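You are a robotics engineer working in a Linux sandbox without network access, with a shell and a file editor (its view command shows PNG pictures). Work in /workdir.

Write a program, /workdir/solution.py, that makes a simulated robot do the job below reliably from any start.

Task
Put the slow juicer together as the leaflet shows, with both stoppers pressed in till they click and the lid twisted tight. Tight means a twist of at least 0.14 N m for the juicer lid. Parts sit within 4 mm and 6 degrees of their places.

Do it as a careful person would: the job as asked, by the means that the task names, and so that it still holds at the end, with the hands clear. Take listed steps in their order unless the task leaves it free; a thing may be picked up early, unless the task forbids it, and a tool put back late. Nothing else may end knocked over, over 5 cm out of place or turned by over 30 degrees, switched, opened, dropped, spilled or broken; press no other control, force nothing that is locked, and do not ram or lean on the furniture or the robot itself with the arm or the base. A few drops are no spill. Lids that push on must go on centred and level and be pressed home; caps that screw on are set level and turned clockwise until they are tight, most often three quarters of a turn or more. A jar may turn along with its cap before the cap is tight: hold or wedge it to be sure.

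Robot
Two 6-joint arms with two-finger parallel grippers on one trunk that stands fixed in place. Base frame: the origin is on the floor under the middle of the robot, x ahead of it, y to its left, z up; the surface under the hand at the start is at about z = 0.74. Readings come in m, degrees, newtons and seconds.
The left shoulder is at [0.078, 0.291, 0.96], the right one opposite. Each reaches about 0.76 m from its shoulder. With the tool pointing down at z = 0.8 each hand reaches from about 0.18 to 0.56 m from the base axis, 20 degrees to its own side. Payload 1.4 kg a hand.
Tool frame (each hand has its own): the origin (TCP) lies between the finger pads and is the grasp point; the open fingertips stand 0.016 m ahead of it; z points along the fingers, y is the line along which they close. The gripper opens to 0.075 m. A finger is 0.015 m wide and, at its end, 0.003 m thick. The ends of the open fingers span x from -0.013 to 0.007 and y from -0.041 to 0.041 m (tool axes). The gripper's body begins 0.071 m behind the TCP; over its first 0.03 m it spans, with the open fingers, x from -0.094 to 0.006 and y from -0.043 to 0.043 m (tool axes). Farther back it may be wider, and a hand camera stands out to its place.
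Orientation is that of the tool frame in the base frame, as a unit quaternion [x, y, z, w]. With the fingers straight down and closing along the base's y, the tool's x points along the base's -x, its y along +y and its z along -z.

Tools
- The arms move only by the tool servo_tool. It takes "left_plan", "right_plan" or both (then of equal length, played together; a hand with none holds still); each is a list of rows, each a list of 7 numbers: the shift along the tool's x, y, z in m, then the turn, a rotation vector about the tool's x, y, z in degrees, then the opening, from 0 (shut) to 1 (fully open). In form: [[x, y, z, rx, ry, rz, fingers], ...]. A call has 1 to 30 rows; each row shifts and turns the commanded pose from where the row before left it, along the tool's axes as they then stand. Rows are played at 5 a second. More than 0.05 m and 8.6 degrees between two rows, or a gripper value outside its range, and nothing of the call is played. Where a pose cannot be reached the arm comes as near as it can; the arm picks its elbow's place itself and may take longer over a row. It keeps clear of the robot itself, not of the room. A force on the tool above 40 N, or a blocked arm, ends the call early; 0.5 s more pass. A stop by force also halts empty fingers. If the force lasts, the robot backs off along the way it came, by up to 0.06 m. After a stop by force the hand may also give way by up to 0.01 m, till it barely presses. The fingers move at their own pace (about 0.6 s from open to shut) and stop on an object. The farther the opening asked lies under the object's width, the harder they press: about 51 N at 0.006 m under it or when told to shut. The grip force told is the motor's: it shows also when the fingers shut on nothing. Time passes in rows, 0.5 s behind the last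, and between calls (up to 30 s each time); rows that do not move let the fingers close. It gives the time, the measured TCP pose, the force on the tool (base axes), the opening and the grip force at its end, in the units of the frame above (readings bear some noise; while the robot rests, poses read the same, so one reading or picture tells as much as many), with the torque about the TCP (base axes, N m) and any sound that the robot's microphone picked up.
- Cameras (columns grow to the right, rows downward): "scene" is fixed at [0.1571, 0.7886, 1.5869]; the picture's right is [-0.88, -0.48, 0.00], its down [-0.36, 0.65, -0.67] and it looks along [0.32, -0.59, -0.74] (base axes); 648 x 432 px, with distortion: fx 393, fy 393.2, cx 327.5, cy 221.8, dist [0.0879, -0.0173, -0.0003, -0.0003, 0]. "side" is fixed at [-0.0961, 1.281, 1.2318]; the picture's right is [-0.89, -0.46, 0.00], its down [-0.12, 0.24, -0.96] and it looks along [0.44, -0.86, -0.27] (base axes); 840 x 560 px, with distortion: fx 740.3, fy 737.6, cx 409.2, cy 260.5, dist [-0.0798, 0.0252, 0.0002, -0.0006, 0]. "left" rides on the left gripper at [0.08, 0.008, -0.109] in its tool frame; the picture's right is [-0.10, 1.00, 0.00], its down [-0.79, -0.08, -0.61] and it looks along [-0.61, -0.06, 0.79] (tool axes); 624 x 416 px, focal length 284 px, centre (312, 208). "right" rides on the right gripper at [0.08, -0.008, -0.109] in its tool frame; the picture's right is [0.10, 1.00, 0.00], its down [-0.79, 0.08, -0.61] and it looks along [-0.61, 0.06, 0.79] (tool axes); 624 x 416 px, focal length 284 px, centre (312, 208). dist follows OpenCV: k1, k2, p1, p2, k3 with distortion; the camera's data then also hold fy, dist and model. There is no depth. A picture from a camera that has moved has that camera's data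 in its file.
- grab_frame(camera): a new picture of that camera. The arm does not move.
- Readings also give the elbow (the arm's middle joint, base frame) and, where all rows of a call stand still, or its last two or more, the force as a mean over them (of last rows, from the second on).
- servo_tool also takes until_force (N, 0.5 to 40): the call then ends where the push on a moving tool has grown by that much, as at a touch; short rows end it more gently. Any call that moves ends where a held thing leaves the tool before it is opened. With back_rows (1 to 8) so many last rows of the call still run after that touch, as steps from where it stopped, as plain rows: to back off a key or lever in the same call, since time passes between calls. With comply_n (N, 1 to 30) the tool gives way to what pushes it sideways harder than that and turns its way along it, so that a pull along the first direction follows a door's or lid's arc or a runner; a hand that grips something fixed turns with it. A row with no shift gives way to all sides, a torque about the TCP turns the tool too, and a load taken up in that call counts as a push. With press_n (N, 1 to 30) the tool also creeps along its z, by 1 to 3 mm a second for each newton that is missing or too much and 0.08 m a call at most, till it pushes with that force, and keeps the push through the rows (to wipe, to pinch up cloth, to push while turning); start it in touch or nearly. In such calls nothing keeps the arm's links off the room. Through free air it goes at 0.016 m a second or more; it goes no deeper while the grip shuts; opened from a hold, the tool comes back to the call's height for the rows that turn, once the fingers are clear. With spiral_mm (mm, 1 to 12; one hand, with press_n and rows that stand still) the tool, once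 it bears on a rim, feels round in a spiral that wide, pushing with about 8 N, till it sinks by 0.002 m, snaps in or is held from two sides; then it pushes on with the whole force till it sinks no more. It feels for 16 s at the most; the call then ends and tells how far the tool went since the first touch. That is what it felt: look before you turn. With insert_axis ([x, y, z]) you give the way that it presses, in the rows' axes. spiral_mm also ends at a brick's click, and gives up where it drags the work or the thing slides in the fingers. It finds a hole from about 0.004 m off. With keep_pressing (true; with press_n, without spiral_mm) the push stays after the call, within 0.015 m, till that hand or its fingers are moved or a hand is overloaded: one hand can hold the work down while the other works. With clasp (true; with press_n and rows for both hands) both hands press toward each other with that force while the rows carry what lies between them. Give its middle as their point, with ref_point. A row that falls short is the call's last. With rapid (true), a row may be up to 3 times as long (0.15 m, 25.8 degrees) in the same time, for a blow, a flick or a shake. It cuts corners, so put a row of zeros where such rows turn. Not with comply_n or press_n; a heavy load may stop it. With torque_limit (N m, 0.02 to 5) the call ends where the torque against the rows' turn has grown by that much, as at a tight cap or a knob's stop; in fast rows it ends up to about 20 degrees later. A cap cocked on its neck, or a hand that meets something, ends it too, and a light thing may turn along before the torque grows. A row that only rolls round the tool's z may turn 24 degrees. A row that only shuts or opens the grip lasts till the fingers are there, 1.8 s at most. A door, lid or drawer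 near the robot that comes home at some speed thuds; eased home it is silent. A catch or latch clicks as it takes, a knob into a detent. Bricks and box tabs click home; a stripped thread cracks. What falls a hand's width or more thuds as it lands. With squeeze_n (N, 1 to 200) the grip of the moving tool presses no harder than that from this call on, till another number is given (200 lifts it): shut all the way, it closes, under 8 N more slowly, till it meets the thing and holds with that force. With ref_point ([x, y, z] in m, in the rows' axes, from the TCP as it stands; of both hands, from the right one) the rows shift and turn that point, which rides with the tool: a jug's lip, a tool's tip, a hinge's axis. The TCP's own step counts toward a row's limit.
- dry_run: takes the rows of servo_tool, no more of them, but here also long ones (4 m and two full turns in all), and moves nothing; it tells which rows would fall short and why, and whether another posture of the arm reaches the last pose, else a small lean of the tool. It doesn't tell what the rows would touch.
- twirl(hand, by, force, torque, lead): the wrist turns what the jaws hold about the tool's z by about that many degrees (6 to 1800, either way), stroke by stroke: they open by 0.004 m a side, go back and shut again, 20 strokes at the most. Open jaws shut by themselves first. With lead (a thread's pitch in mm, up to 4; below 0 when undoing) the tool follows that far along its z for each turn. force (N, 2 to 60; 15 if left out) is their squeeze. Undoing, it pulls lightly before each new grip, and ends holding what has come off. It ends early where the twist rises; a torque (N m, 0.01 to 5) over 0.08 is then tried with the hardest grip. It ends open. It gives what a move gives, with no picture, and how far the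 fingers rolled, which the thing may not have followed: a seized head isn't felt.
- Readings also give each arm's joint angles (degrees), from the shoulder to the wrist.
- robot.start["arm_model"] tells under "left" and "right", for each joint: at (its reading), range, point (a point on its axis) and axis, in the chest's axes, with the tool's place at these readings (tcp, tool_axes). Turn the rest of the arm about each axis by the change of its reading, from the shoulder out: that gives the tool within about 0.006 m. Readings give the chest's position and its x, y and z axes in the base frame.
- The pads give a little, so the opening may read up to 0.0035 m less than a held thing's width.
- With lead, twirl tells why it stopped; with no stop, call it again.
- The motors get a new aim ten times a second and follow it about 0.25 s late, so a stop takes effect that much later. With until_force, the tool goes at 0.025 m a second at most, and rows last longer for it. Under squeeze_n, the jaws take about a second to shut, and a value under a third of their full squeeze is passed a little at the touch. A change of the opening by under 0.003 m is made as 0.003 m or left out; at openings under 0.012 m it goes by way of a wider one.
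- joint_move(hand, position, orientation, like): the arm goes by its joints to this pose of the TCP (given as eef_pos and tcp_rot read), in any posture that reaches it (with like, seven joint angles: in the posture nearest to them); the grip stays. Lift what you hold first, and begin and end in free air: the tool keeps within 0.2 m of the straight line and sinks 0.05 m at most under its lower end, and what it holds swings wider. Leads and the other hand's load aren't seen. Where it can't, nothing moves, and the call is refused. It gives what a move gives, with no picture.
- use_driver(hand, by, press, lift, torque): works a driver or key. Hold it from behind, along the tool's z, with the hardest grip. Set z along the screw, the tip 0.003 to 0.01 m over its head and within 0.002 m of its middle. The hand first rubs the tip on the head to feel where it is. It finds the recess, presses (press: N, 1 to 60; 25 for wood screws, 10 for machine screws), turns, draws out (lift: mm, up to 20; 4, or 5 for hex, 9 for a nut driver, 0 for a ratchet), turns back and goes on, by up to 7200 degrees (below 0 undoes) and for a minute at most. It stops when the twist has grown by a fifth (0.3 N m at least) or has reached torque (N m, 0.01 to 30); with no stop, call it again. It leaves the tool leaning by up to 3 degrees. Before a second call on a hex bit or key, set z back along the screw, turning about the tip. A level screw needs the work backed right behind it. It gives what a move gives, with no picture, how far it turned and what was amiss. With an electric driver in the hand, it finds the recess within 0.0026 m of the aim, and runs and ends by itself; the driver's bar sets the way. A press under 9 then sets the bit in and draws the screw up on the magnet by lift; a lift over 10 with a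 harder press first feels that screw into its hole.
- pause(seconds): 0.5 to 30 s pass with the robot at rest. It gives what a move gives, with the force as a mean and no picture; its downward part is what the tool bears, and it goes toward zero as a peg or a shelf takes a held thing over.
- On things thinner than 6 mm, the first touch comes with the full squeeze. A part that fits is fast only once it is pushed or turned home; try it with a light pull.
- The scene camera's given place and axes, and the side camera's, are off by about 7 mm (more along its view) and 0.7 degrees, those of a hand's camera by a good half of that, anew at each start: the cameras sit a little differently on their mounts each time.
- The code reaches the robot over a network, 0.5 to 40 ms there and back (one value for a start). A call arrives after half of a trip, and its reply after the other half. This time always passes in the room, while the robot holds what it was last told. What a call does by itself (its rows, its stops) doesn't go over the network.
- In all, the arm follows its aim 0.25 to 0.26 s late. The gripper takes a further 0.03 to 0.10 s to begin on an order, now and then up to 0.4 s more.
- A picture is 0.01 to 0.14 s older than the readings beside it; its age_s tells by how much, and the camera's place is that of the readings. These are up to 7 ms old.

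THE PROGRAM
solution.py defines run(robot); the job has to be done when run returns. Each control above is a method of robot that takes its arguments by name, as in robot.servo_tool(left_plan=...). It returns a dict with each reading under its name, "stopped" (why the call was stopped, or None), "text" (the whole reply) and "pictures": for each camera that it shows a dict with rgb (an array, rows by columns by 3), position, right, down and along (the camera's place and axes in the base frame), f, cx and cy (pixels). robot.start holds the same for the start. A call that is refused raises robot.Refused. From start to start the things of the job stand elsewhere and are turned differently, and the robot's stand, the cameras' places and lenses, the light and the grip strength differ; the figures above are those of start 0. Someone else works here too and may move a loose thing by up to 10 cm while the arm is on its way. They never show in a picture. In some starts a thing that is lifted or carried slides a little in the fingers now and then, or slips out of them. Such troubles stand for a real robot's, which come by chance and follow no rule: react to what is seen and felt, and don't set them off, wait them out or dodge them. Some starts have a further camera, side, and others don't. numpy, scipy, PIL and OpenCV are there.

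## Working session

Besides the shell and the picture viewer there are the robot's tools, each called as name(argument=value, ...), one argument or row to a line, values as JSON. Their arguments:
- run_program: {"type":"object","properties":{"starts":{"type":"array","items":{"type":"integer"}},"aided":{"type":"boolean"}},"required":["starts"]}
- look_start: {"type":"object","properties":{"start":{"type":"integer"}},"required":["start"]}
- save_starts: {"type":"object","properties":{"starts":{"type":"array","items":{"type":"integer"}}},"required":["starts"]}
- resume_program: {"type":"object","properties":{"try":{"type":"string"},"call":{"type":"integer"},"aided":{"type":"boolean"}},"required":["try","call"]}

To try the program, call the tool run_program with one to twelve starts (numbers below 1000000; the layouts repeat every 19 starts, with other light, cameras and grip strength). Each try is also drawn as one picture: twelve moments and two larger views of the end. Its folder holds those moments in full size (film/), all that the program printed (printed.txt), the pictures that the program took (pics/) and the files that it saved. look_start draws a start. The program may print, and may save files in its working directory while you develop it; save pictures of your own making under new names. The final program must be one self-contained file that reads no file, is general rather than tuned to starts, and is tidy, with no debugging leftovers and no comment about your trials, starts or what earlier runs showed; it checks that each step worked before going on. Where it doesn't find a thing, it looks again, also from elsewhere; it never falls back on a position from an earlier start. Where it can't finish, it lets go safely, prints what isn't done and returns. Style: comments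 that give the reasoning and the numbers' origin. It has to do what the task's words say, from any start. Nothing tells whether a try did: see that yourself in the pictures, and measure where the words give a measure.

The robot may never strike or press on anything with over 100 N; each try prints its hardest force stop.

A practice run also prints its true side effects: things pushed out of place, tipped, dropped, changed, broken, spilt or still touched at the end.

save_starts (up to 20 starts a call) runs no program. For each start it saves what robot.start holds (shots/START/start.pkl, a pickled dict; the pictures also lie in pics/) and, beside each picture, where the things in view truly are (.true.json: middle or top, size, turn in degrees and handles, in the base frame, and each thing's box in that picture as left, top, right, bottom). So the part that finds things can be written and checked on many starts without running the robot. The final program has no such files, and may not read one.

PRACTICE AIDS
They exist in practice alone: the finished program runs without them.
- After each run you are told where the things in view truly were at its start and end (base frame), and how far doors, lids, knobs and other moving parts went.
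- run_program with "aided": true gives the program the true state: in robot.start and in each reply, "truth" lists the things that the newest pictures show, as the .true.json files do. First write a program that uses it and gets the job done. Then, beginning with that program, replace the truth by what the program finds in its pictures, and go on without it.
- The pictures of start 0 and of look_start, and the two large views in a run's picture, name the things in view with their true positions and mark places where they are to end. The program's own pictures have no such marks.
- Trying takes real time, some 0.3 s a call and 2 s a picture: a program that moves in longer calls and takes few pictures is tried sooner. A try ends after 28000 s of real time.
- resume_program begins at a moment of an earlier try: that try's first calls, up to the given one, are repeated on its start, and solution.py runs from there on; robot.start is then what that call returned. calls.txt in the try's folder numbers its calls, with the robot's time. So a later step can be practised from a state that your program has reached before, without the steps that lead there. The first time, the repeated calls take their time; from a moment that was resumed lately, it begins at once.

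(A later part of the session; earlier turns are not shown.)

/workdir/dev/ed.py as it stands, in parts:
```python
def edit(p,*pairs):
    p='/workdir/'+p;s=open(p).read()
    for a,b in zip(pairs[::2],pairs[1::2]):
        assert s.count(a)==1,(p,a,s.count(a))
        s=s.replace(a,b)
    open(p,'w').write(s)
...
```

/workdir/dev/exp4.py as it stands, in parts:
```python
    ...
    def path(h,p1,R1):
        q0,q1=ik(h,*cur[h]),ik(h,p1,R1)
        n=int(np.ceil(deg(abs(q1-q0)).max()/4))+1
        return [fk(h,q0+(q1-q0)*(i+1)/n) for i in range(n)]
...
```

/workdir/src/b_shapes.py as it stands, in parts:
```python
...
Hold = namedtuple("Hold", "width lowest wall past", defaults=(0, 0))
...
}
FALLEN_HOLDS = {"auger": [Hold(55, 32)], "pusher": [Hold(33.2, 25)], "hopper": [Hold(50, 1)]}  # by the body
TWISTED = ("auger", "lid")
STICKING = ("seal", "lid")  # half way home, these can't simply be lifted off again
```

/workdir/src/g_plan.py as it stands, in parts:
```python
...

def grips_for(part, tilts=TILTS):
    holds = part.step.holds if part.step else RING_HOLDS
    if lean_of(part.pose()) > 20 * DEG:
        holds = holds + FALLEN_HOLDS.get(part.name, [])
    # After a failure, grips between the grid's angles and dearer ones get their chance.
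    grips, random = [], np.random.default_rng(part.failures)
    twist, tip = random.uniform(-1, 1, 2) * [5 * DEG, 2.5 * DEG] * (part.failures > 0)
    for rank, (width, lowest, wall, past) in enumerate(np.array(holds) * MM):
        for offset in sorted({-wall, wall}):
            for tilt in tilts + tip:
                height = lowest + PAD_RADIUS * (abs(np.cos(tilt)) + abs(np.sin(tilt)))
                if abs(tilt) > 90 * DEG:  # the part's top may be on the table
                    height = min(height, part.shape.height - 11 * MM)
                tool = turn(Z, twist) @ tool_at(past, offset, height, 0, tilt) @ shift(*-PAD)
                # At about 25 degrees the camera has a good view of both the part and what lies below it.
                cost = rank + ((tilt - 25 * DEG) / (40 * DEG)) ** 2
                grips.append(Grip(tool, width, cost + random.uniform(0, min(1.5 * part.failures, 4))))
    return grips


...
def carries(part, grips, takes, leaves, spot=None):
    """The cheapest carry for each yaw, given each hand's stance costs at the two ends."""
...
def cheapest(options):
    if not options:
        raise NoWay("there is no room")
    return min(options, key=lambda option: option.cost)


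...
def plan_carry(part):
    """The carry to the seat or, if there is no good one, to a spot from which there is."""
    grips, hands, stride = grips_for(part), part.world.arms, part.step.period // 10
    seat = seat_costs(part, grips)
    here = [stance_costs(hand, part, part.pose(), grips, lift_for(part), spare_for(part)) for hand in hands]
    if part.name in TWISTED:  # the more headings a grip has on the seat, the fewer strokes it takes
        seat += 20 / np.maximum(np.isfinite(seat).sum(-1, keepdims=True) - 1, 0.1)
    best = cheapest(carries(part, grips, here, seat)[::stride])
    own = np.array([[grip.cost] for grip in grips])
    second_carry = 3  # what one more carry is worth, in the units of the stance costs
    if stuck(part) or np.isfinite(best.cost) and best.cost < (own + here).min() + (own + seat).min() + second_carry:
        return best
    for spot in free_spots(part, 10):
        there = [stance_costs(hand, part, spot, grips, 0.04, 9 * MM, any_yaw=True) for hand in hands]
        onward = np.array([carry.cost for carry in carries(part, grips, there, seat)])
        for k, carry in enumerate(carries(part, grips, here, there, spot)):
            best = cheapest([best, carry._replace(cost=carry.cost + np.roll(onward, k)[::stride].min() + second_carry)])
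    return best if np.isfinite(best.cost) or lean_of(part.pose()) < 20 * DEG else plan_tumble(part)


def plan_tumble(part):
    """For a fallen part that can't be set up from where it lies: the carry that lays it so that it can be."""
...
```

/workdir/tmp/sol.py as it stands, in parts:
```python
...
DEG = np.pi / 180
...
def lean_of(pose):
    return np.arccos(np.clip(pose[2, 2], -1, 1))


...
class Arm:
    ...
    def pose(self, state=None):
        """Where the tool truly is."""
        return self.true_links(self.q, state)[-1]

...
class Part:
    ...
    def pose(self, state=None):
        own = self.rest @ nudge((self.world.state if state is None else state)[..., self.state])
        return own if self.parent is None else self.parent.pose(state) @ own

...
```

```bash
cd /workdir && cat src/d_vision.py src/e_world.py
```

```text
# ---------------------------------------------------------------------------
# Pictures, and fitting a shape's edges to them.
# ---------------------------------------------------------------------------

class View:
    """A picture without distortion, in opponent colours, with the robot masked out."""

    def __init__(self, picture):
        rgb, self.f = picture["rgb"], picture["f"]
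        if "dist" in picture:
            lens, ideal = (np.array([[self.f, 0, picture["cx"]], [0, fy, picture["cy"]], [0, 0, 1]])
                           for fy in (picture["fy"], self.f))
            rgb = cv2.undistort(rgb, lens, np.array(picture["dist"]), None, ideal)
        self.centre = np.array([picture["cx"], picture["cy"]]) - 0.5  # pixel centres are whole numbers here
        self.given = frame(np.c_[picture["right"], picture["down"], picture["along"]], picture["position"])
        # Table, walls and floor are grey and fill the brighter half: they set white balance and exposure.
        sample = rgb[::4, ::4].reshape(-1, 3).astype(float)
        grey = np.median(sample[sample.sum(1) > np.percentile(sample.sum(1), 45)], 0)
        self.colour = cv2.transform((rgb * (0.55 / grey)).astype(np.float32), OPPONENT)
        self.covered = (rgb.max(2) == 0).astype(np.uint8) if "dist" in picture else np.zeros(rgb.shape[:2], np.uint8)
        self.own_hand = np.zeros_like(self.covered)
        self.to_tool = np.eye(4)

    def pixels(self, points):
        return points[..., :2] / np.maximum(points[..., 2:], 1e-3) * self.f + self.centre

    def at(self, image, pixels, outside=0):
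        grid = pixels.astype(np.float32).reshape(len(pixels), -1, 2)
        values = cv2.remap(image, grid, None, cv2.INTER_LINEAR, borderValue=outside)
        return values.reshape(pixels.shape[:-1] + image.shape[2:])

    def cover_balls(self, places, radii):
        for place, radius in zip(places, radii):
            if place[2] > 1.5 * radius:
                size = radius * self.f * norm(place) / place[2] ** 2 + 3
                cv2.circle(self.covered, tuple(self.pixels(place).astype(int).tolist()), int(size), 1, -1)

    def cover_hand(self, mount, gap):
        """Draws the camera's own hand. All of it lies at x below 8 mm in tool axes."""
        self.to_tool = mount
        pieces = [finger[i:i + 2].reshape(-1, 3) for finger in finger_slices(gap) for i in range(len(FINGER) - 1)]
        for corners in pieces + [CARRIAGE]:
            hull = cv2.convexHull(np.round(self.pixels(apply(inv(mount), corners))).astype(np.int32))
            cv2.fillConvexPoly(self.own_hand, hull, 1)
        self.near_hand = cv2.dilate(self.own_hand, np.ones((9, 9), np.uint8))

    def shows(self, points):
        """Whether points in camera axes are in the picture and not behind the robot."""
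        pixels = self.pixels(points)
        inside = np.all((pixels > 3) & (pixels < np.array(self.covered.shape[::-1]) - 4), -1) & (points[:, 2] > 0.03)
        u, v = np.round(pixels[inside]).astype(int).T
        hidden = self.covered[v, u] > 0
        if self.own_hand.any():
            hidden |= (self.near_hand[v, u] > 0) & (apply(self.to_tool, points[inside])[:, X] < 8 * MM)
        inside[inside] = ~hidden
        return inside

    @lru_cache(maxsize=6)
    def slope(self, blur):
        """The picture's gradient to the right and downward."""
        smooth = cv2.GaussianBlur(self.colour, (0, 0), blur)
        return [cv2.Sobel(smooth, -1, i, 1 - i, scale=blur / 8) for i in (1, 0)]


def cast_scene(scene, rays):
    """Like Shape.cast, for (shape, pose in camera axes) pairs; the last column tells which was hit."""
    hits = np.tile([np.inf, GREY, 0, -1, -1], (len(rays), 1))
    for k, (shape, pose) in enumerate(scene):
        middle, radius = shape.ball()
        middle = apply(pose, middle)
        i = np.flatnonzero(middle @ middle - (rays @ middle) ** 2 < radius ** 2)
        if len(i):
            own = shape.cast(inv(pose)[:3, 3], rays[i] @ pose[:3, :3])
            nearer = own[:, 0] < hits[i, 0]
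            hits[i[nearer], :4], hits[i[nearer], 4] = own[nearer], k
    return hits


class Edges:
    """Points on a thing's edges, with the direction and the colour step that the picture should show."""

    def __init__(self, view, pose, points, tangents, steps, weights):
        self.view, self.pose, self.points, self.steps, self.weights = view, pose, points, steps, weights
        seen = apply(pose, points)
        self.pixels = view.pixels(seen)
        along = unit(view.pixels(apply(pose, points + 1e-4 * tangents)) - self.pixels)
        self.normals = np.c_[-along[:, 1], along[:, 0]]
        # How far each point moves across its edge, in pixels, for a step of the thing in its own axes.
        rate = np.c_[self.normals, -(self.normals * seen[:, :2]).sum(1) / seen[:, 2]] * view.f / seen[:, 2:]
        rate = rate @ pose[:3, :3]
        self.rates = np.c_[rate, np.cross(points, rate)]
        size = norm(steps, axis=1)
        self.clear = size == 0  # an edge of clear plastic may be lighter or darker than what is behind it
        self.needed = np.clip(0.25 * size, 0.02, 0.08)

    @classmethod
    def of_shape(cls, view, shape, pose, others, spacing, any_colour):
        eye = inv(pose)[:3, 3]
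        points, tangents, paints = shape.outline(eye, spacing * max(norm(eye - shape.ball()[0]), 0.1) / view.f)
        keep = view.shows(apply(pose, points))
        points, tangents, clear = points[keep], tangents[keep], paints[keep] == CLEAR
        seen = apply(pose, points)
        depth = norm(seen, axis=1)
        across = np.cross(seen / depth[:, None], tangents @ pose[:3, :3].T)
        # A ray just to each side of a point tells whether it is in sight, and which paints meet there.
        offset = unit(across) * (0.8 * depth / view.f)[:, None]
        a, b = np.split(cast_scene([(shape, pose)] + others, unit(np.vstack([seen + offset, seen - offset]))), 2)
        near, far = np.minimum(a[:, 0], b[:, 0]), np.maximum(a[:, 0], b[:, 0])
        own = np.where(a[:, 0] < b[:, 0], a[:, 4], b[:, 4]) == 0
        divides = np.any(a[:, 3:] != b[:, 3:], 1) | (far > near + 4 * MM)
        keep = np.where(clear, near > depth - 3 * MM, own & divides & (abs(near - depth) < 15 * MM))
        keep &= (far > depth - 3 * MM) & (norm(across, axis=1) > 0.3)
        keep &= (near > depth - 5 * MM) | (abs(tangents[:, Z]) > 0.1)
        if len(points):
            before_hand = view.at(view.own_hand, view.pixels(seen)) > 0
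            for hit in a, b:
                hit[before_hand & (hit[:, 0] > depth + 0.03), 1:3] = BLACK, 0
        # The light comes from above. Where colours differ, brightness counts for less, as it varies more.
        lit = [PAINT[hit[:, 1].astype(int)] * np.where(hit[:, 1] == GREY, 1, 0.8 + 0.3 * hit[:, 2])[:, None]
               for hit in (a, b)]
        steps = lit[0] - lit[1]
        steps[:, 0] *= np.where(norm(steps[:, 1:], axis=1) > 0.1, 0.4, 1)
        keep &= clear | (norm(steps, axis=1) > 0.02)
        faint = clear | (a[:, 1] == b[:, 1])
        steps[clear if lean_of(view.given @ pose) < 45 * DEG else faint] = 0
        weights = np.where(faint, 0.3, 1)
        return cls(view, pose, points[keep], tangents[keep], steps[keep] * (not any_colour), weights[keep])

    @classmethod
    def of_fingers(cls, view, pose, gap):
        shares = (np.arange(5)[:, None, None] + 0.5) / 5
        tangents = np.diff(FINGER_OUTLINE, axis=0)
        points = (FINGER_OUTLINE[:-1] + shares * tangents + [0, gap / 2, 0]).reshape(-1, 3)
        tangents = np.tile(unit(tangents), (5, 1))
        points, tangents = np.vstack([points, points * [1, -1, 1]]), np.vstack([tangents, tangents * [-1, 1, -1]])
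        return cls(view, pose, points, tangents, np.tile([-0.3, 0, 0], (len(points), 1)), np.ones(len(points)))

    def agreement(self, change):
        """How much a colour change, of shape (points, any, 3), is like the expected step."""
        return np.where(self.clear[:, None], norm(change, axis=2), np.einsum("ntc,nc->nt", change, unit(self.steps)))

    def scores(self, poses, blur):
        """How well the edges fall on the picture's at each of these poses."""
        pixels = self.view.pixels(apply(poses, self.points)).swapaxes(0, 1)
        right, down = (self.view.at(slope, pixels) for slope in self.view.slope(blur))
        change = right * self.normals[:, 0, None, None] + down * self.normals[:, 1, None, None]
        strength = self.agreement(change) / (0.7 * self.needed[:, None])
        return self.weights @ (strength / (1 + abs(strength))) / self.weights.sum()

    def probe(self, reach):
        """Finds the picture's edges along each normal: their offsets, and strengths from 0 to 1."""
        t = np.arange(-reach - 1.5, reach + 1.6, 0.5)
        line = self.pixels[:, None] + self.normals[:, None] * t[:, None]
        along = self.normals[:, None, ::-1] * [-1, 1]
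        profile = sum(self.view.at(self.view.colour, line + k * along) for k in (-1.3, 0, 1.3)) / 3
        change = profile[:, 4:] - profile[:, :-4]
        step = self.agreement((change[:, :-2] + 2 * change[:, 1:-1] + change[:, 2:]) / 4) / self.needed[:, None]
        a, b, c = step[:, :-2], step[:, 1:-1], step[:, 2:]
        peak = (b > a) & (b >= c) & (b > 0.3)
        self.offsets = t[4:-4] + 0.25 * (a - c) / np.where(peak, a - 2 * b + c, -1)
        self.strengths = np.where(peak, b * b / (1 + b * b), 0)

    def match(self, step, sigma):
        """For the thing moved by a step: the offset of the likeliest edge at each point, and its credit."""
        credit = self.strengths * np.exp(-0.5 * ((self.offsets - (self.rates @ step)[:, None]) / sigma) ** 2)
        best = np.arange(len(credit)), credit.argmax(1)
        return self.offsets[best], credit[best]


class Fit:
    """A thing's pose in camera axes, fitted to one picture, starting from a pose with a covariance."""
    FEWEST = 12  # edge points

    def __init__(self, edges_at, pose, covariance):
        self.pose, self.quality, self.support = pose, 0.0, 0.0
        edges = edges_at(pose, 6)
        self.in_sight = len(edges.points) >= self.FEWEST
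        if not self.in_sight:
            return
        self.search(edges, covariance)
        prior = inv(covariance)
        for sigma in 2.5, 1.5, 1.0:
            edges = edges_at(self.pose, 4)
            if len(edges.points) < self.FEWEST:
                return
            edges.probe(int(2 * sigma) + 1)
            back, step = step_between(self.pose, pose), np.zeros(6)
            for _ in range(3):
                offsets, credit = edges.match(step, sigma)
                # Neighbouring points err alike, so each counts as good to about 1.5 pixels only.
                weighted = edges.rates.T * credit * edges.weights / 2
                information, pull = weighted @ edges.rates, weighted @ offsets
                step = np.linalg.solve(information + prior, pull + prior @ back)
            self.pose = self.pose @ nudge(step)
        self.edges, self.credit = edges, edges.match(step, 1.0)[1]
        self.support = edges.weights.sum()
        self.quality = self.credit @ edges.weights / self.support
        # What the picture alone says, as a step from the fitted pose, with the shapes' own errors added.
        self.noise = inv(information + np.diag(spread(100, 100, 60, 60) ** -2))
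        self.step = self.noise @ (pull - information @ step)
        sight = 0.004 * (inv(self.pose)[:3, 3])
        self.noise += np.diag(spread(0.3, 0.3, 0.4, 0.4) ** 2)
        self.noise[:3, :3] += np.outer(sight, sight)

    def search(self, edges, covariance):
        """Where the edges may be several pixels off, tries random poses and closes in on the best."""
        random, origin, best = np.random.default_rng(0), self.pose, np.zeros(6)
        root = np.linalg.cholesky(covariance)
        doubt, scale = np.sqrt(np.mean(np.sum((edges.rates @ root) ** 2, 1))), 1.0
        while doubt * scale > 1.5:
            steps = best + scale * random.normal(size=(800 if scale == 1 else 300, 6)) @ root.T
            steps[0] = best
            scores = edges.scores(origin @ nudge(steps), 4 if doubt * scale > 12 else 2 if doubt * scale > 4 else 1.3)
            best = steps[np.argmax(scores - 0.004 * np.sum((steps @ inv(root).T) ** 2, 1))]
            scale *= 0.55
        self.pose = origin @ nudge(best)


# ---------------------------------------------------------------------------
# What is known: one Kalman filter over the errors of arms and cameras and the poses of all parts.
# ---------------------------------------------------------------------------

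STANDING, LYING = spread(1, 0.15, 0.15, 1), spread(1, 1, 1, 1)  # doubt about a part upright on the table, and otherwise


class Part:
    """A thing whose pose is reckoned from the table, from the hand that holds it, or from the base."""

    def __init__(self, world, name):
        self.world, self.name = world, name
        self.shape = SHAPES["stopper" if "stopper" in name else name]
        self.state = world.enlarge(np.zeros(6), STANDING)
        self.known, self.parent, self.rest, self.play = False, None, np.eye(4), STANDING
        self.failures, self.turned, self.done = 0, 0.0, False
        self.missed = 0  # pictures in a row that should have shown it and didn't
        self.step = STEPS.get(name)

    def pose(self, state=None):
        own = self.rest @ nudge((self.world.state if state is None else state)[..., self.state])
        return own if self.parent is None else self.parent.pose(state) @ own

    def put(self, pose, doubt, parent=None, play=None):
        """Starts afresh from this pose. Play is how far the part may have shifted between two looks."""
        self.known, self.parent, self.missed = True, parent, 0
        self.rest = pose if parent is None else inv(parent.pose()) @ pose
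        self.play = doubt if play is None else play
        self.world.forget(self.state, 0, doubt)
        self.world.state[self.state] = 0


class World:
    # The share of a shape's edges that a picture has to confirm, and what it may where the thing isn't.
    GOOD, GOOD_IN_SHADE, BARE = 0.33, 0.52, 0.22

    def __init__(self, robot):
        self.robot, self.state, self.covariance = robot, np.zeros(0), np.zeros((0, 0))
        self.arms = [Hand(self, "left"), Hand(self, "right")]
        self.room_cameras = {name: self.enlarge(np.zeros(6), spread(7, 12, 0.7, 0.7))
                             for name in ("scene", "side") if name in robot.start["pictures"]}
        self.parts = {name: Part(self, name) for name in ["base", "leaflet", *STEPS]}
        self.base = self.parts["base"]
        self.fixtures = [(SHAPES["stand"], shift(z=TABLE))]
        self.table = None  # an outline within which there surely is table
        self.reserved = []  # outlines on the table that have to stay free
        self.clicks = 0

    def enlarge(self, mean, doubt):
        start = len(self.state)
        self.state = np.r_[self.state, mean]
        self.covariance = np.pad(self.covariance, (0, len(mean)))
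        self.covariance[start:, start:] = np.diag(doubt ** 2)
        return np.arange(start, len(self.state))

    def forget(self, indices, keep, doubt):
        """Scales what is known about these states and adds new doubt."""
        self.covariance[indices] *= keep
        self.covariance[:, indices] *= keep
        self.covariance[indices, indices] += doubt ** 2

    def follow(self, arm, q):
        """An arm's local error fades as its joints move; 10 degrees is a guess at how fast."""
        keep, local = np.exp(-norm(q - arm.q_seen) / (10 * DEG)), arm.state[Arm.LOCAL]
        self.state[local] *= keep
        self.forget(local, keep, Arm.SPREAD[Arm.LOCAL] * np.sqrt(1 - keep ** 2))
        arm.q_seen = q

    def known_parts(self):
        return [part for part in self.parts.values() if part.known]

    def things(self, *without):
        return self.fixtures + [(part.shape, part.pose()) for part in self.known_parts() if part not in without]

    def hidden(self, point, eyes, part):
        """For each eye, whether other things hide this point of the part. A shaft within it doesn't count."""
        scene = [(shape, shift(*-point) @ pose) for shape, pose in self.things(part)]
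        depth = cast_scene(scene, unit(eyes - point))[:, 0]
        return (depth > 15 * MM) & (depth < norm(eyes - point, axis=1))

    def view(self, camera, picture=None):
        view = View(picture or self.robot.grab_frame(camera=camera)["pictures"][camera])
        view.name, view.arm = camera, next((arm for arm in self.arms if arm.name == camera), None)
        if view.arm:
            view.q, view.gap = view.arm.q, view.arm.gap
            view.cover_hand(view.arm.mount @ nudge(self.state[view.arm.state[Arm.MOUNT]]), view.gap)
        for arm in self.arms:
            places, radii = arm.balls(arm.q)
            count = len(LINK_BALLS) if arm is view.arm else len(radii)
            view.cover_balls(apply(inv(self.camera(view)), places[:count]), radii[:count])
        return view

    def camera(self, view, state=None):
        state = self.state if state is None else state
        if view.arm is None:
            return view.given @ nudge(state[..., self.room_cameras[view.name]])
        return view.arm.true_links(view.q, state)[-1] @ view.arm.mount @ nudge(state[..., view.arm.state[Arm.MOUNT]])

    def linearise(self, pose_for):
        """A pose that depends on the state, and its step per change of the state."""
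        poses = pose_for(self.state + 1e-6 * np.eye(len(self.state) + 1, len(self.state), -1))
        return poses[0], step_between(poses[0], poses[1:]).T / 1e-6

    def absorb(self, pose_for, fit, gate=np.inf):
        """Kalman update with a fitted pose, twice over as the first errors are large. False if it jars."""
        before = self.state
        for _ in range(2):
            pose, rates = self.linearise(pose_for)
            surprise = step_between(pose, fit.pose) + fit.step + rates @ (self.state - before)
            weight = inv(rates @ self.covariance @ rates.T + fit.noise)
            fit.jar = surprise @ weight @ surprise
            if fit.jar > gate:
                self.state = before
                return False
            gain = self.covariance @ rates.T @ weight
            self.state = before + gain @ surprise
        self.covariance -= gain @ rates @ self.covariance
        self.covariance = (self.covariance + self.covariance.T) / 2
        return True

    def scene(self, view, without=None):
        to_camera = inv(self.camera(view))
        return [(shape, to_camera @ pose) for shape, pose in self.things(without)]

    def fit_fingers(self, view):
        def pose_for(state):
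            return inv(view.arm.mount @ nudge(state[..., view.arm.state[Arm.MOUNT]]))

        pose, rates = self.linearise(pose_for)
        fit = Fit(lambda at, _: Edges.of_fingers(view, at, view.gap), pose, rates @ self.covariance @ rates.T)
        if fit.quality > self.GOOD:
            self.absorb(pose_for, fit, 30)
        return fit

    def fit_part(self, view, part, loose=0, shaded=False):
        """Looks for a part near where it is thought to be; it may have shifted by loose times its play.

        In deep shade the paints can't be trusted, and any edge has to do."""
        def pose_for(state):
            return inv(self.camera(view, state)) @ part.pose(state)

        def edges_at(pose, spacing):
            return Edges.of_shape(view, part.shape, pose, others, spacing, shaded)

        if view.arm:
            self.follow(view.arm, view.q)
        others = self.scene(view, part)
        pose, rates = self.linearise(pose_for)
        doubt = rates @ self.covariance @ rates.T + np.diag((spread(0.3, 0.3, 0.3, 0.3) + loose * part.play) ** 2)
        fit = Fit(edges_at, pose, doubt)
        # In a wide search a few edge points match something by chance, so they have to match all the better.
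        chance = 3 / max(fit.support, 1) if loose > 1 else 0
        fit.good = fit.quality > (self.GOOD_IN_SHADE if shaded else self.GOOD) + chance
        if fit.good and not self.absorb(pose_for, fit, 25):
            fit.good = False
            if loose:
                self.forget(part.state, 1, loose * part.play)
                fit.good = self.absorb(pose_for, fit, 40)
        return fit

    def study(self, view, watched=None):
        """Updates everything from one picture, the largest landmarks first. Returns the watched part's fit."""
        to_camera = inv(self.camera(view))

        def size(part):
            middle, radius = part.shape.ball()
            middle = apply(to_camera @ part.pose(), middle)
            off_axis = np.arccos(unit(middle)[Z]) - np.arcsin(min(radius / norm(middle), 1))
            return radius / norm(middle) * (off_axis < 50 * DEG) * (0.3 if part.name in FAINT else 1)

        for part in sorted(self.known_parts(), key=size, reverse=True):
            if part is not watched and size(part) > (0.02 if view.arm else 0):
                fit = self.fit_part(view, part)
                if fit.support > (25 if view.arm else 8):
                    part.missed = 0 if fit.good else part.missed + (fit.quality < self.BARE)
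        fit = None
        for loose, shaded in ((1, False), (3, False), (0, True)) if watched else ():
            fit = self.fit_part(view, watched, loose, shaded)
            if fit.good:
                watched.missed = 0
                break
        return fit


FAINT = ("juice cup", "bowl", "leaflet")  # poor landmarks: clear, or only roughly measured
```

```bash
cd /workdir && cat src/e_xfind.py src/h_look.py src/j_base.py
```

```text
# ---------------------------------------------------------------------------
# Finding a thing anywhere on the table.
# ---------------------------------------------------------------------------

WHOLE_TABLE = np.array([(0.1, -0.75), (0.95, 0.75)])  # a little more than the arms can reach
# Weights of brightness, the two colour differences and edge strength. Shadows make brightness the least sure.
WEIGHTS = np.array([0.6, 1, 1, 0.12], np.float32)


def unexplained(world, view):
    """The picture's colours and edge strength, and a last channel that is 0 where something known is seen."""
    size, rows, columns = 4, *view.covered.shape
    pixels = np.stack(np.meshgrid(np.arange(1.5, columns, size), np.arange(1.5, rows, size)), -1)
    rays = unit(np.dstack([(pixels - view.centre) / view.f, np.ones(pixels.shape[:2])]))
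    known = np.isfinite(cast_scene(world.scene(view), rays.reshape(-1, 3))[:, 0]).reshape(rays.shape[:2])
    known = cv2.resize(known.astype(np.uint8), (columns, rows), interpolation=cv2.INTER_NEAREST)
    free = 1 - cv2.dilate(known | view.covered | view.own_hand, np.ones((5, 5), np.uint8)).astype(np.float32)
    edge = sum(np.sum(slope ** 2, 2) for slope in view.slope(1.0))
    edge /= edge + 9 * np.median(edge)  # half strength at three times the picture's grain
    return np.dstack([view.colour, edge]) * WEIGHTS * free[..., None], free


def expected(shape, pose, points, eyes, blur):
    """What the eyes would see toward these points, on average, if the shape stood at that pose."""
    total = 0
    for eye in apply(inv(pose), eyes):
        rays = unit(apply(inv(pose), points.reshape(-1, 3)) - eye)
        rims, _, paints = shape.outline(eye, blur)
        off = np.full(len(rays), np.inf)
        if CLEAR in paints:
            off = cKDTree(unit(rims[paints == CLEAR] - eye)).query(rays)[0] * norm(eye)
        total += np.c_[PAINT[shape.cast(eye, rays)[:, 1].astype(int)], np.exp(-0.5 * (off / blur) ** 2)]
    return (total * WEIGHTS / len(eyes)).astype(np.float32).reshape(*points.shape[:-1], 4)


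def candidates(world, shape, views, area, stance, yaws):
    """The likeliest poses of a thing on the table, each with a vote from 0 to 1.

    All pictures are laid onto a few level planes and averaged. What truly is there stays sharp in that
    average and the rest smears out, so it can be matched with the same average made from the shape."""
    body = apply(stance, shape.skin)
    radius = norm(body[:, :2], axis=1).max()
    cell = np.clip(radius / 12, 2.5 * MM, 10 * MM)
    levels = np.linspace(2 * MM, min(body[:, Z].max() - 1 * MM, 0.085), 4)
    reach = int(radius / cell) + 4

    def planes(xs, ys):
        return np.stack(np.meshgrid(levels, xs, ys, indexing="ij"), -1)[..., [1, 2, 0]]

    places = planes(*(np.arange(low - reach * cell, high + reach * cell, cell) for low, high in area.T))
    places = (places + [0, 0, TABLE]).astype(np.float32)
    total, weight, eyes = 0, 0, []
    for view in views:
        camera = world.camera(view)
        eyes.append(camera[:3, 3] - [*area.mean(0), TABLE])
        pixels = view.pixels(apply(inv(camera).astype(np.float32), places)).reshape(-1, places.shape[2], 2)
        features, free = unexplained(world, view)
        total, weight = total + view.at(features, pixels), weight + view.at(free, pixels)
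    # One picture's worth of bare table goes in too, so that a place seen by few counts for less.
    bare = np.float32([*PAINT[GREY], 0.2]) * WEIGHTS
    seen = ((total + 0.5 * bare) / (weight[..., None] + 0.5)).reshape(*places.shape[:-1], 4)
    channels = 4 if any(cone[5] == CLEAR for cone in shape.cones) else 3
    seen, window, votes = seen[..., :channels], planes(*[np.arange(-reach, reach + 1) * cell] * 2), []
    for yaw in yaws:
        pose = turn(Z, yaw) @ stance
        model = expected(shape, pose, window, np.array(eyes[::len(eyes) // 5 + 1]), cell)[..., :channels]
        near = shape.distance(apply(inv(pose), window.reshape(-1, 3))).reshape(window.shape[:-1]) < 4 * cell
        alike = apart = 0
        for plane, pattern, mask in zip(seen, model, near.any(0, keepdims=True).astype(np.float32).repeat(4, 0)):
            pattern = (pattern - np.average(pattern.reshape(-1, channels), 0, mask.ravel())) * mask[..., None]
            alike += sum(cv2.filter2D(plane[..., k], -1, pattern[..., k]) for k in range(channels))
            apart += (np.sum(pattern ** 2) + cv2.filter2D(np.sum(plane ** 2, 2), -1, mask)
                      - np.sum(cv2.filter2D(plane, -1, mask) ** 2, 2) / mask.sum())
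        votes.append(2 * alike / apart)
    yaws, votes = yaws[np.argmax(votes, 0)], np.max(votes, 0)
    found, spots = [], places[0, ..., :2]
    votes[np.any((spots < area[0]) | (spots > area[1]), -1)] = -1
    for _ in range(5):
        best = np.unravel_index(votes.argmax(), votes.shape)
        found.append((votes[best], shift(*spots[best], TABLE) @ turn(Z, yaws[best]) @ stance))
        votes[norm(spots - spots[best], axis=-1) < max(0.6 * radius, 0.02)] = -1
    return found


def likeness(world, view, paint):
    """How much each pixel looks like that paint, from 0 to 1; where something known is seen, about undecided."""
    def hue(colour):
        return np.concatenate([0.12 * np.log(colour[..., :1] + 0.05), colour[..., 1:] / (colour[..., :1] + 0.1)], -1)

    seen, wanted = hue(cv2.GaussianBlur(view.colour, (0, 0), 1)) - hue(PAINT[GREY]), hue(PAINT[paint]) - hue(PAINT[GREY])
    if paint == BLACK:
        share = seen @ wanted / (wanted @ wanted) - 3 * norm(seen[..., 1:], axis=2)
    else:  # against the surroundings, as the table mirrors more colour than clear plastic has
        coarse = cv2.medianBlur(cv2.resize(seen.astype(np.float32), (16, 11), interpolation=cv2.INTER_AREA), 5)
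        share = (seen - cv2.resize(coarse, seen.shape[1::-1]))[..., 1:] @ wanted[1:] / (wanted[1:] @ wanted[1:])
    share = np.clip(2 * share - 0.5, 0, 1)
    return np.where(unexplained(world, view)[1], share, 0.3 + 0.3 * share).astype(np.float32)


def by_colour(part, views, area):
    """Poses, turned any way, in which a part of one colour lies within patches of that colour in all pictures."""
    shape, random, middle = part.shape, np.random.default_rng(0), part.shape.ball()[0]
    maps = [(view, inv(part.world.camera(view)), likeness(part.world, view, shape.cones[0][5])) for view in views]
    skin = random.permutation(shape.skin)[:100] - middle

    def cover(points):
        return np.mean([view.at(image, view.pixels(apply(eye, points)), 0.3).mean(1) for view, eye, image in maps], 0)

    def above_table(poses):
        return raised(poses, np.maximum(TABLE - apply(poses, skin)[..., Z].min(1), 0))

    spots = np.stack(np.meshgrid(*(np.arange(*span, 0.01) for span in area.T), TABLE + middle[Z]), -1).reshape(-1, 3)
    spot = spots[cover(spots[:, None] + 0.6 * skin[:20]).argmax()]
    # Many random turns each climb to their own best, in ever smaller steps; the worst drop out on the way.
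    poses = above_table(shift(*spot) @ nudge(np.c_[np.zeros((60, 3)), Rotation.random(60, 0).as_rotvec()]))
    for scale in 0.8 ** np.arange(14):
        steps = scale * random.normal(size=(40, 6)) * np.repeat([0.3 * shape.radius, 15 * DEG], 3)
        steps[0] = 0
        tried = above_table((poses[:, None] @ nudge(steps)).reshape(-1, 4, 4))
        votes = cover(apply(tried, skin))
        best = votes.reshape(-1, len(steps)).argmax(1) + len(steps) * np.arange(len(poses))
        best = best[np.argsort(-votes[best])[:-3]]
        poses = tried[best]
    return [(vote, pose @ shift(*-middle)) for k, (vote, pose) in enumerate(zip(votes[best], poses))
            if np.all(poses[:k, :3, Z] @ pose[:3, Z] < np.cos(30 * DEG))]


def likely_poses(part, views, area, fallen=False):
    """The best candidates for a part that stands or, if it may have fallen, lies or leans in any way."""
    def best(options, count):
        options.sort(key=lambda option: -option[0])
        return [option for option in options[:count] if option[0] > 0.7 * options[0][0]]

    shape = part.shape
    options = candidates(part.world, shape, views, area, shape.stance, shape.yaws)
    if fallen and not shape.boxes and len({cone[5] for cone in shape.cones}) == 1:
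        turned = [option for option in by_colour(part, views, area) if part.name != "seal" or option[1][Z, Z] > 0]
        return best(turned, 8) + best(options, 3)  # the seal is the same either way up
    lying = [candidates(part.world, shape, views, area, stance, np.arange(0, 360, 15) * DEG)
             for stance in (shape.falls if fallen else ())]
    return sorted(best(options, 5) + best(sum(lying, []), 5), key=lambda option: -option[0])


def lettering(world, views, side):
    """How bright the tray is where PULP and JUICE would be printed if they were on this side."""
    x, y = np.meshgrid(np.r_[-116:-80:4, 82:118:4], side * np.arange(42, 54, 3))
    points, light = np.c_[x.ravel(), y.ravel(), np.full(x.size, 10)] * MM, []
    for view in views:
        seen = apply(inv(world.camera(view)) @ world.base.pose(), points)
        free = view.shows(seen) & (cast_scene(world.scene(view), unit(seen))[:, 0] > norm(seen, axis=1) - 5 * MM)
        light += list(view.at(view.colour, view.pixels(seen))[free, 0])
    return np.median(light) if light else 0


def find(part, views, options, needed):
    """Tries each (vote, pose) by fitting the part's edges there in all pictures, and keeps the best."""
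    world, part.known, last = part.world, False, part.pose()
    before, trials = (world.state, world.covariance, part.rest, part.parent, part.play), []
    for vote, pose in options:
        # The nearest pictures go first. The base has to start with the room cameras, as the arms still err.
        if part is not world.base:
            views = sorted(views, key=lambda view: norm(world.camera(view)[:3, 3] - pose[:3, 3]))
        standing = np.allclose(pose[Z], part.shape.stance[Z] + [0, 0, 0, TABLE])
        across = 3 + 0.06 * part.shape.radius / MM
        # Off the table top the lean is in doubt. A poor first picture can mislead a wide search, so a narrow one too.
        doubts = [spread(across, 0.15, 0.15, 8)] if standing else [spread(across, across, lean, 8) for lean in (1, 8)]
        play = STANDING if standing else LYING
        for doubt, yaw in product(doubts, (0, np.pi) if part.name == "bowl" else (0,)):
            world.state, world.covariance = (np.copy(array) for array in before[:2])
            part.put(pose @ turn(Z, yaw), doubt, play=play)
            fits = [world.fit_part(view, part) for view in views]
            support = np.sqrt([fit.support for fit in fits])
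            quality = support @ [fit.quality for fit in fits] / (support.sum() + 5)
            if quality > needed:
                trials.append((quality + 0.3 * vote, (world.state, world.covariance, part.rest, None, play), quality))
    world.state, world.covariance, part.rest, part.parent, part.play = max([(0, before), *trials], key=lambda t: t[0])[1]
    part.known = bool(trials)
    part.quality = max([t[2] for t in trials if t[0] == max(u[0] for u in trials)] or [0])  # DEV
    if part.known and part is world.base:
        # Its two ends look alike. At first the lettering tells them apart, later the way it stood before.
        if world.table is None:
            wrong_way = lettering(world, views, 1) > lettering(world, views, -1)
        else:
            wrong_way = part.pose()[:, X] @ last[:, X] < 0
        if wrong_way:
            part.put(part.pose() @ turn(Z, np.pi), STANDING)
    return part.known

# ---------------------------------------------------------------------------
# Looking round.
# ---------------------------------------------------------------------------

# Poses of the left hand (x, y, z, heading, tilt) from which its camera sees its half of the table from several
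# sides; the right hand's are their mirror images. All are at the start's height, well over the parts.
SURVEY = [(0.22, 0.18, 1.01, 10, 10), (0.28, 0.12, 1.0, 50, -5), (0.25, 0.34, 1.01, 30, 5), (0.3, 0.36, 1.0, -65, 0),
          (0.24, 0.47, 1.01, -30, 20), (0.4, 0.4, 1.01, -30, 25), (0.46, 0.25, 1.03, 10, 25), (0.46, 0.1, 1.05, -20, 28)]
# Bold things are sought first: they calibrate the arms, and what they explain can't mislead the later searches.
SEARCH_ORDER = ["base", "hopper", "screen", "pulp cup", "pusher", "auger", "sieve", "lid", "pulp stopper",
                "juice stopper", "seal", "cage", "bowl", "leaflet", "juice cup"]
SURE = 0.42  # fit quality: the right part gives 0.45 to 0.7, a similar one in its place up to 0.4


def go_to(hand, *pose):
    goal = hand.posture(*pose)
    if hand.length(hand.q, goal) > 0.03:
        hand.travel(goal)


def room_views(world):
    return [world.view(name) for name in world.room_cameras]


def look_round(part, pose, distance, count):
    """Yields pictures from different sides of where the part may be, taken with an empty hand from about that far."""
    world, target, options = part.world, apply(pose, part.shape.ball()[0]), []
    grids = np.meshgrid(HEADINGS, np.arange(-10, 51, 10) * DEG, distance * np.array([1, 1.3, 1.7]))
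    heading, tilt, far = (grid.ravel() for grid in grids)
    tools = tool_at(*target, heading, tilt) @ shift(0.33 * far - 0.044, 0, -far)  # between fingertips and picture's rim
    for hand in world.arms:
        (q, room), eyes = hand.joints_for(tools), (tools @ hand.mount)[:, :3, 3]
        costs = far / distance + abs(tilt - 10 * DEG) + 0.5 * hand.length(hand.q, q)
        costs += 2 * world.hidden(apply(pose, (0, 0, part.shape.height)), eyes, part)
        usable = np.flatnonzero(room > 3 * DEG)
        for i in usable[hand.clearance(q[usable], hand.opening, later=True) > 0.025] if len(usable) else ():
            options.append([costs[i], hand, q[i], unit(eyes[i] - target)])
    for _ in range(count if options else 0):
        _, hand, q, side = min(options, key=lambda option: option[0])
        for option in options:
            option[0] += 3 * np.exp(-norm(option[3] - side) / 0.3) + 0.3 * (option[1] is not hand)
        try:
            go_to(hand.other, *PARKED)
            hand.travel(q)
        except NoWay:
            continue
        yield world.view(hand.name)


def tour(world):
    """Pictures of the whole table from all cameras."""
    for hand in world.arms:
        hand.opening = 4 * MM  # nearly shut, the fingers hide least
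        go_to(hand, *PARKED)
    views = room_views(world)
    for hand in world.arms:
        for pose in SURVEY:
            go_to(hand, *pose)
            views.append(world.view(hand.name))
        go_to(hand, *PARKED)
    return views


def studied(world, views):
    for view in views:
        world.study(view)
        yield view


def seek(part, views, area, fallen=False, guesses=()):
    """Looks again for a part that isn't known: closer at the likeliest places, each time content with less."""
    world, views = part.world, list(views)
    for needed in SURE, 0.37, 0.32:
        for _, pose in likely_poses(part, views, area, fallen)[:1 if needed == SURE else 2]:
            views += studied(world, look_round(part, pose, 0.17, 2))
        if find(part, views, likely_poses(part, views, area, fallen) + list(guesses), needed):
            return
        if area is not WHOLE_TABLE:
            area = WHOLE_TABLE
            views += studied(world, tour(world))
    raise Trouble(f"the {part.name} is nowhere to be seen")


def survey(world):
    for hand in world.arms:
        world.fit_fingers(world.view(hand.name, world.robot.start["pictures"][hand.name]))
    views, parts = tour(world), [world.parts[name] for name in SEARCH_ORDER]
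    for part in parts:
        if not find(part, views, likely_poses(part, views, WHOLE_TABLE), SURE) and part is world.base:
            seek(part, views, WHOLE_TABLE)
    for part in parts:
        if part.step and not part.known and not find(part, views, likely_poses(part, views, WHOLE_TABLE), SURE):
            seek(part, views, WHOLE_TABLE)
    world.table = footprint(np.vstack([apply(part.pose(), part.shape.skin) for part in parts if part.step]))


def around(part):
    return part.pose()[:2, 3] + [[-0.16], [0.16]]  # a part is moved by 10 cm at the most, and few roll farther


def spotted(part):
    """Tries to find a part that may have been moved without moving an arm, as it may be right by a hand."""
    world, missed, part.known = part.world, part.missed, False
    views = room_views(world) + [world.view(hand.name) for hand in world.arms]
    found = find(part, views, likely_poses(part, views, around(part)) + [(0.5, part.pose())], SURE)
    part.known, part.missed = True, 0 if found else missed
    return found


def relocate(part):
    """Looks all round for a part that has been moved or dropped. Both hands have to be empty."""
    world, last, part.known = part.world, part.pose(), False
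    for hand in world.arms:
        hand.back_off(TABLE + 0.15 - hand.pose()[Z, 3])
    # It may have stayed where it was or, over the juicer, have sunk onto its seat.
    over_seat, guesses = part.step and norm(offset_of(part)[:2]) < 0.03, [(0.5, last)]
    if over_seat:
        guesses += [(0.5, shift(z=-offset_of(part)[Z]) @ last), (0.5, seat_of(part))]
    views = list(studied(world, look_round(part, last if over_seat else shift(*last[:2, 3], TABLE), 0.22, 4)))
    seek(part, views + room_views(world), around(part), part.step is not None, guesses)


def moved_parts(world):
    """Finds anew what the room cameras miss on the table. Returns the parts that have gone elsewhere."""
    for view in room_views(world):
        world.study(view)
    moved = []
    for part in world.known_parts():
        if part.missed and part.parent is None:
            before, empty_handed = part.pose(), not any(hand.load for hand in world.arms)
            if not spotted(part) and part.missed > 2 and empty_handed and part.name != "leaflet":
                relocate(part)
                raise Trouble(f"the {part.name} had to be looked for")
            moved += [part] * bool(norm((part.pose() - before)[:3, 3]) > 0.01)
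    return moved


def check_table(hand):
    """Someone may move any loose thing while an arm is on its way. That spoils the plan if it is near the hand."""
    for part in moved_parts(hand.world):
        if norm((part.pose() - hand.pose())[:2, 3]) < 0.15 + part.shape.radius:
            raise Trouble(f"the {part.name} has been moved")

# ---------------------------------------------------------------------------
# Drawing the base nearer, where it stands so that the arms can't reach all its seats.
# ---------------------------------------------------------------------------

RING = 98.6 * MM  # from the base's middle to that of either cup's ring
# How far the pulp cup's seat, the shaft and the juice cup's seat may be from a shoulder, and how much less if the
# motor is in between. Beyond that the arms' geometry leaves hardly a grip that suits both table and seat.
REACH, LESS_BEHIND = np.array([0.622, 0.578, 0.622]), 0.045
Draw = namedtuple("Draw", "cost side way moves in_way")  # way and moves are in the base's present axes


def overreach(world, poses):
    """By how much the worst seat is too far off, for these poses of the base."""
    seats = apply(poses, [(-RING, 0, 0), (0, 0, 0), (RING, 0, 0)])[..., :2]
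    reaches = np.array([seats - hand.true_links(hand.q)[0][:2, 3] for hand in world.arms])
    behind = np.maximum(np.sum(unit(reaches) * unit(seats - seats[..., 1:2, :]), -1), 0)
    return (norm(reaches, axis=-1) + LESS_BEHIND * behind ** 2 - REACH).min(0).max(-1)


def dragged(side, way):
    """The base's moves, a centimetre apart, as one of its rings is drawn that way.

    Friction makes it follow like a trailer whose axle lies 115 mm beyond its middle."""
    moves = [np.eye(4)]
    for _ in range(18):
        ring, axle = apply(moves[-1], [(side * RING, 0, 0), (-side * 115 * MM, 0, 0)])
        swing = np.cross(ring - axle, 0.01 * way)[Z] / norm(ring - axle) ** 2
        moves.append(shift(*ring + 0.01 * way) @ turn(Z, swing) @ shift(*-ring) @ moves[-1])
    return np.array(moves)


def plan_draw(world):
    """The shortest pull that brings all seats 15 mm within reach, and the parts that have to make way for it."""
    base, options = world.base, []
    others = [part for part in world.known_parts() if part is not base]
    skins = [apply(inv(base.pose()) @ part.pose(), part.shape.skin) for part in others]
    points, starts = np.vstack(skins), np.cumsum([0] + [len(skin) for skin in skins[:-1]])
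    for side in -1, 1:
        ring = apply(base.pose(), (side * RING, 0, 0))[:2]
        awkward = max(min(norm(ring - hand.shoulder[:2]) for hand in world.arms) - 0.5, 0)
        for angle in np.arange(-100, 101, 10) * DEG:  # pushed rather than pulled, it would jack-knife
            way = side * turn(Z, angle)[:3, X]
            moves = dragged(side, way)
            gaps = np.array([np.minimum.reduceat(base.shape.distance(apply(inv(m), points)), starts) for m in moves])
            met = np.minimum.accumulate(gaps) < np.minimum(0.02, gaps[0] - 2 * MM)
            for k in range(1, len(moves)):
                in_way = [others[i] for i in np.flatnonzero(met[k])]
                if abs(yaw_of(moves[k])) > 20 * DEG or any(part.step is None for part in in_way):
                    break
                # The arm bends under the pull, so the base stays a centimetre behind the hand.
                left = max(overreach(world, base.pose() @ moves[k - 1]) + 0.015, 0)
                cost = 5 * left + awkward + 0.01 * k + 0.05 * len(in_way)
                options.append(Draw(cost, side, way, moves[:k + 1], in_way))
    return cheapest(options)


def plan_pinch(base, draw):
    """The grip on the ring's wall that has room all the way, best with the fingers closing along the pull."""
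    grips, ring, options = grips_for(base), shift(draw.side * RING), []
    tools = ring @ turn(Z, HEADINGS) @ np.array([grip.tool for grip in grips])[:, None]
    for hand in base.world.arms:
        costs = np.array([[grip.cost] for grip in grips]) + 2 * (1 - abs(tools[..., :3, Y] @ draw.way))
        for k in 0, len(draw.moves) // 2, -1:
            # The fingertips all but touch the tray, so their room is judged a centimetre higher.
            pose = raised(base.pose() @ draw.moves[k] @ ring, 0.01)
            costs += stance_costs(hand, base if k else None, pose, grips, 0, 8 * MM, any_yaw=True)
        g, h = np.unravel_index(costs.argmin(), costs.shape)
        options.append(Carry(costs[g, h], hand, grips[g]._replace(tool=tools[g, h]), 0, 0, None))
    return cheapest(options)


def pull(base, draw):
    """Slides the base along the table. The force grows till it follows; that takes about 18 N."""
    carry = plan_pinch(base, draw)
    hand, force, reached = carry.hand, 11, 0
    approach(base, carry, 8 * MM)
    hand.slide(carry.grasp(base), push=(0, 0, -3))  # down onto the tray, as the ring is only 6 mm high
    shut_on(base, carry, 60)
    poses, way = base.pose() @ draw.moves, base.pose()[:3, :3] @ draw.way
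    tools = poses @ inv(poses[0]) @ hand.pose()
    with suppress(Trouble):
        while reached < len(tools) - 1 and force < 40 and hand.gap > 1.2 * MM:
            hand.slide(tools[reached + 1], pace=6 * MM, push=force * way - [0, 0, 1])
            nearest = norm(tools[:, :3, 3] - hand.pose()[:3, 3], axis=1).argmin()
            force, reached = force + 3 * (nearest <= reached), max(nearest, reached)
    hand.relax()
    nearest = norm(tools[:, :3, 3] - hand.pose()[:3, 3], axis=1).argmin()
    base.put(poses[max(nearest - 1, 0)], spread(7, 0.15, 0.15, 4), play=STANDING)
    hand.fingers(opening_for(carry.grip, 8 * MM))
    hand.back_off(50 * MM)
    confirm(hand, base)
    for view in look_round(base, base.pose(), 0.2, 3):
        base.world.study(view)


def bring_within_reach(world):
    base = world.base
    for _ in range(4):
        if overreach(world, base.pose()) < 0:
            return
        try:
            draw = plan_draw(world)
            world.reserved = [footprint(apply(base.pose() @ draw.moves, base.shape.skin).reshape(-1, 3))]
            for part in draw.in_way:
                persist(part, plan_aside)
            pull(base, draw)
        except Lost:
            if not spotted(base):
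                relocate(base)
        except Trouble:
            base.failures += 1
        world.reserved = []
```

```bash
cd /workdir && cp -r src tmp/src_ctx11_start && cat dev/t50.py && cat dev/build.py && ls dev tmp/cases
```

```text
from t48 import *
globals().update({k:v for k,v in vars(S).items() if not k.startswith('__')})
for pat in sys.argv[1:]:
    W,p,views,T,last=case(glob.glob('/workdir/tmp/cases/*%s*'%pat)[0],8)
    find(p,views,likely_poses(p,views,around(p),True),.3);line=pat
    for q in W.parts.values():
        if not q.known: q.put(shift(2,0,TABLE),STANDING)
    for j in range(4):
        t0=time.time()
        try: c=plan_carry(p)
        except NoWay: line+=' NW';break
        if not np.isfinite(c.cost): line+=' XXX';break
        line+=' %s w%.0f t%.0f/%.0f (%.0fs)'%(c.hand.name[0],c.grip.width*1000,np.arccos(-c.grasp(p)[2,2])/DEG,c.cost,time.time()-t0)
        if c.spot is None: break
        line+='>' if lean_of(c.spot)<.1 else '~';p.put(c.goal(p),STANDING)
    print(line)
import sys,glob
def source(tail=None):
    s=''.join(open(f).read() for f in sorted(glob.glob('/workdir/src/?_*.py')))
    for t in (tail or []):
        if '@' in t:
            import pickle,zlib,base64
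            r,n=t.split('@');d=pickle.load(open(f'/workdir/runs/{r}/log.pkl','rb'));n=int(n);m=d['marks'][n];m['call']=n
            last=[e[2] for e in d['log'][:n] if 'left_eef_pos' in e[2]]
            m['start']={**d['start'],**(last[-1] if last else {}),'pictures':{k:None for k in d['start']['pictures']}};m['truth']=m['start'].get('truth')
            s+='\nMARK=%r\n'%base64.b64encode(zlib.compress(pickle.dumps(m)))
        else: s+='\n'+open(f'/workdir/dev/{t}.py').read()
    return s
def load(*tail):
    import types
    import os;t='/workdir/tmp/sol%d.tmp'%os.getpid();open(t,'w').write(source(tail));os.replace(t,'/workdir/tmp/sol.py');sys.path.insert(0,'/workdir/tmp');import sol;return sol
if __name__=='__main__':
    open('/workdir/solution.py','w').write(source(sys.argv[1:]).rstrip()+'\n');print(len(source(sys.argv[1:]).splitlines()),'lines')
dev:
aid.py
build.py
cal1.py
cal2.py
cal3.py
cal4.py
cal5.py
cal6.py
calls.py
ed.py
exp1.py
exp10.py
exp11.py
exp12.py
exp13.py
exp14.py
exp2.py
exp3.py
exp4.py
exp5.py
exp6.py
exp7.py
exp8.py
exp9.py
kin.py
pics.py
rec.py
replay.py
run6.py
run7.py
run8.py
shapes0.py
t1.py
t10.py
t11.py
t12.py
t13.py
t14.py
t15.py
t16.py
t17.py
t18.py
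t19.py
t2.py
t20.py
t21.py
t22.py
t23.py
t24.py
t25.py
t26.py
t27.py
t28.py
t29.py
t3.py
t30.py
t31.py
t32.py
t33.py
t34.py
t35.py
t36.py
t37.py
t38.py
t39.py
t4.py
t40.py
t41.py
t42.py
t43.py
t44.py
t45.py
t46.py
t47.py
t48.py
t49.py
t5.py
t50.py
t51.py
t52.py
t6.py
t7.py
t8.py
t9.py
trace.py
view.py
vis0.py

tmp/cases:
034_start11_0087_juicecup.pkl
034_start11_0377_juicestopper.pkl
034_start14_0207_cage.pkl
034_start14_0274_screen.pkl
034_start14_0376_pulpstopper.pkl
034_start14_0796_hopper.pkl
034_start14_0858_pusher.pkl
034_start4_0052_pulpcup.pkl
034_start4_0230_seal.pkl
034_start4_0297_cage.pkl
034_start4_0368_screen.pkl
034_start4_0471_auger.pkl
034_start4_0893_hopper.pkl
034_start4_0955_pusher.pkl
034_start7_0082_juicecup.pkl
034_start7_0380_cage.pkl
034_start7_0492_screen.pkl
034_start7_0725_hopper.pkl
034_start7_0788_pusher.pkl
036_start17_0053_pulpcup.pkl
036_start17_0355_auger.pkl
036_start17_0446_pulpstopper.pkl
036_start18_0053_pulpcup.pkl
036_start18_0111_juicecup.pkl
036_start18_0613_screen.pkl
036_start18_0677_auger.pkl
036_start18_0949_pusher.pkl
036_start2_0053_pulpcup.pkl
036_start2_0108_juicecup.pkl
036_start2_0172_sieve.pkl
036_start2_0464_auger.pkl
036_start2_0617_pulpstopper.pkl
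036_start2_0719_juicestopper.pkl
036_start2_0907_hopper.pkl
036_start4_0053_pulpcup.pkl
036_start4_0144_juicecup.pkl
036_start4_0203_sieve.pkl
036_start4_0399_auger.pkl
036_start4_0488_pulpstopper.pkl
036_start4_0701_juicestopper.pkl
036_start4_0863_pusher.pkl
```

```bash
cd /workdir && cat dev/ed.py && python3 - <<'E'
import sys;sys.path.insert(0,'dev')
from ed import *
edit('src/b_shapes.py','''FALLEN_HOLDS = {"auger": [Hold(55, 32)], "pusher": [Hold(33.2, 25)], "hopper": [Hold(50, 1)]}  # by the body
''','''# A part that lies on its side may also be taken by its body.
FALLEN_HOLDS = {"auger": [Hold(55, 32)], "pusher": [Hold(33.2, 25)], "hopper": [Hold(50, 1)],
                **dict.fromkeys(("pulp cup", "juice cup"), [Hold(54, 40), Hold(52, 16)])}
''')
edit('src/g_plan.py','''    best = cheapest(carries(part, grips, here, seat)[::stride])
''','''    # A part that is taken as it lies is less well known in the hand, so it had better be stood on the table first.
    best = cheapest(carries(part, grips, here, seat + 20 * has_fallen(part))[::stride])
''','''    return best if np.isfinite(best.cost) or lean_of(part.pose()) < 20 * DEG else plan_tumble(part)''',
'''    return plan_tumble(part) if has_fallen(part) and np.isinf(best.cost) else best''',
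'''    if lean_of(part.pose()) > 20 * DEG:
        holds''','''    if has_fallen(part):
        holds''','''def grips_for(part''','''def has_fallen(part):
    return lean_of(part.pose()) > 20 * DEG


def grips_for(part''')
E
cd dev && OMP_NUM_THREADS=1 timeout 550 python3 t50.py 036_start18_0053 036_start2_0053 036_start18_0111 036_start17_0053
```

```text
def edit(p,*pairs):
    p='/workdir/'+p;s=open(p).read()
    for a,b in zip(pairs[::2],pairs[1::2]):
        assert s.count(a)==1,(p,a,s.count(a))
        s=s.replace(a,b)
    open(p,'w').write(s)
def swap(p,start,end,new):
    p='/workdir/'+p;s=open(p).read();assert s.count(start)==1,(start,s.count(start));a=s.index(start);b=s.index(end,a+1) if end else len(s)
    open(p,'w').write(s[:a]+new+s[b:])
036_start18_0053 XXX
036_start2_0053 NW
036_start18_0111 r w56 t39/5 (41s)> r w56 t35/1 (4s)
036_start17_0053 l w56 t35/1 (4s)
```

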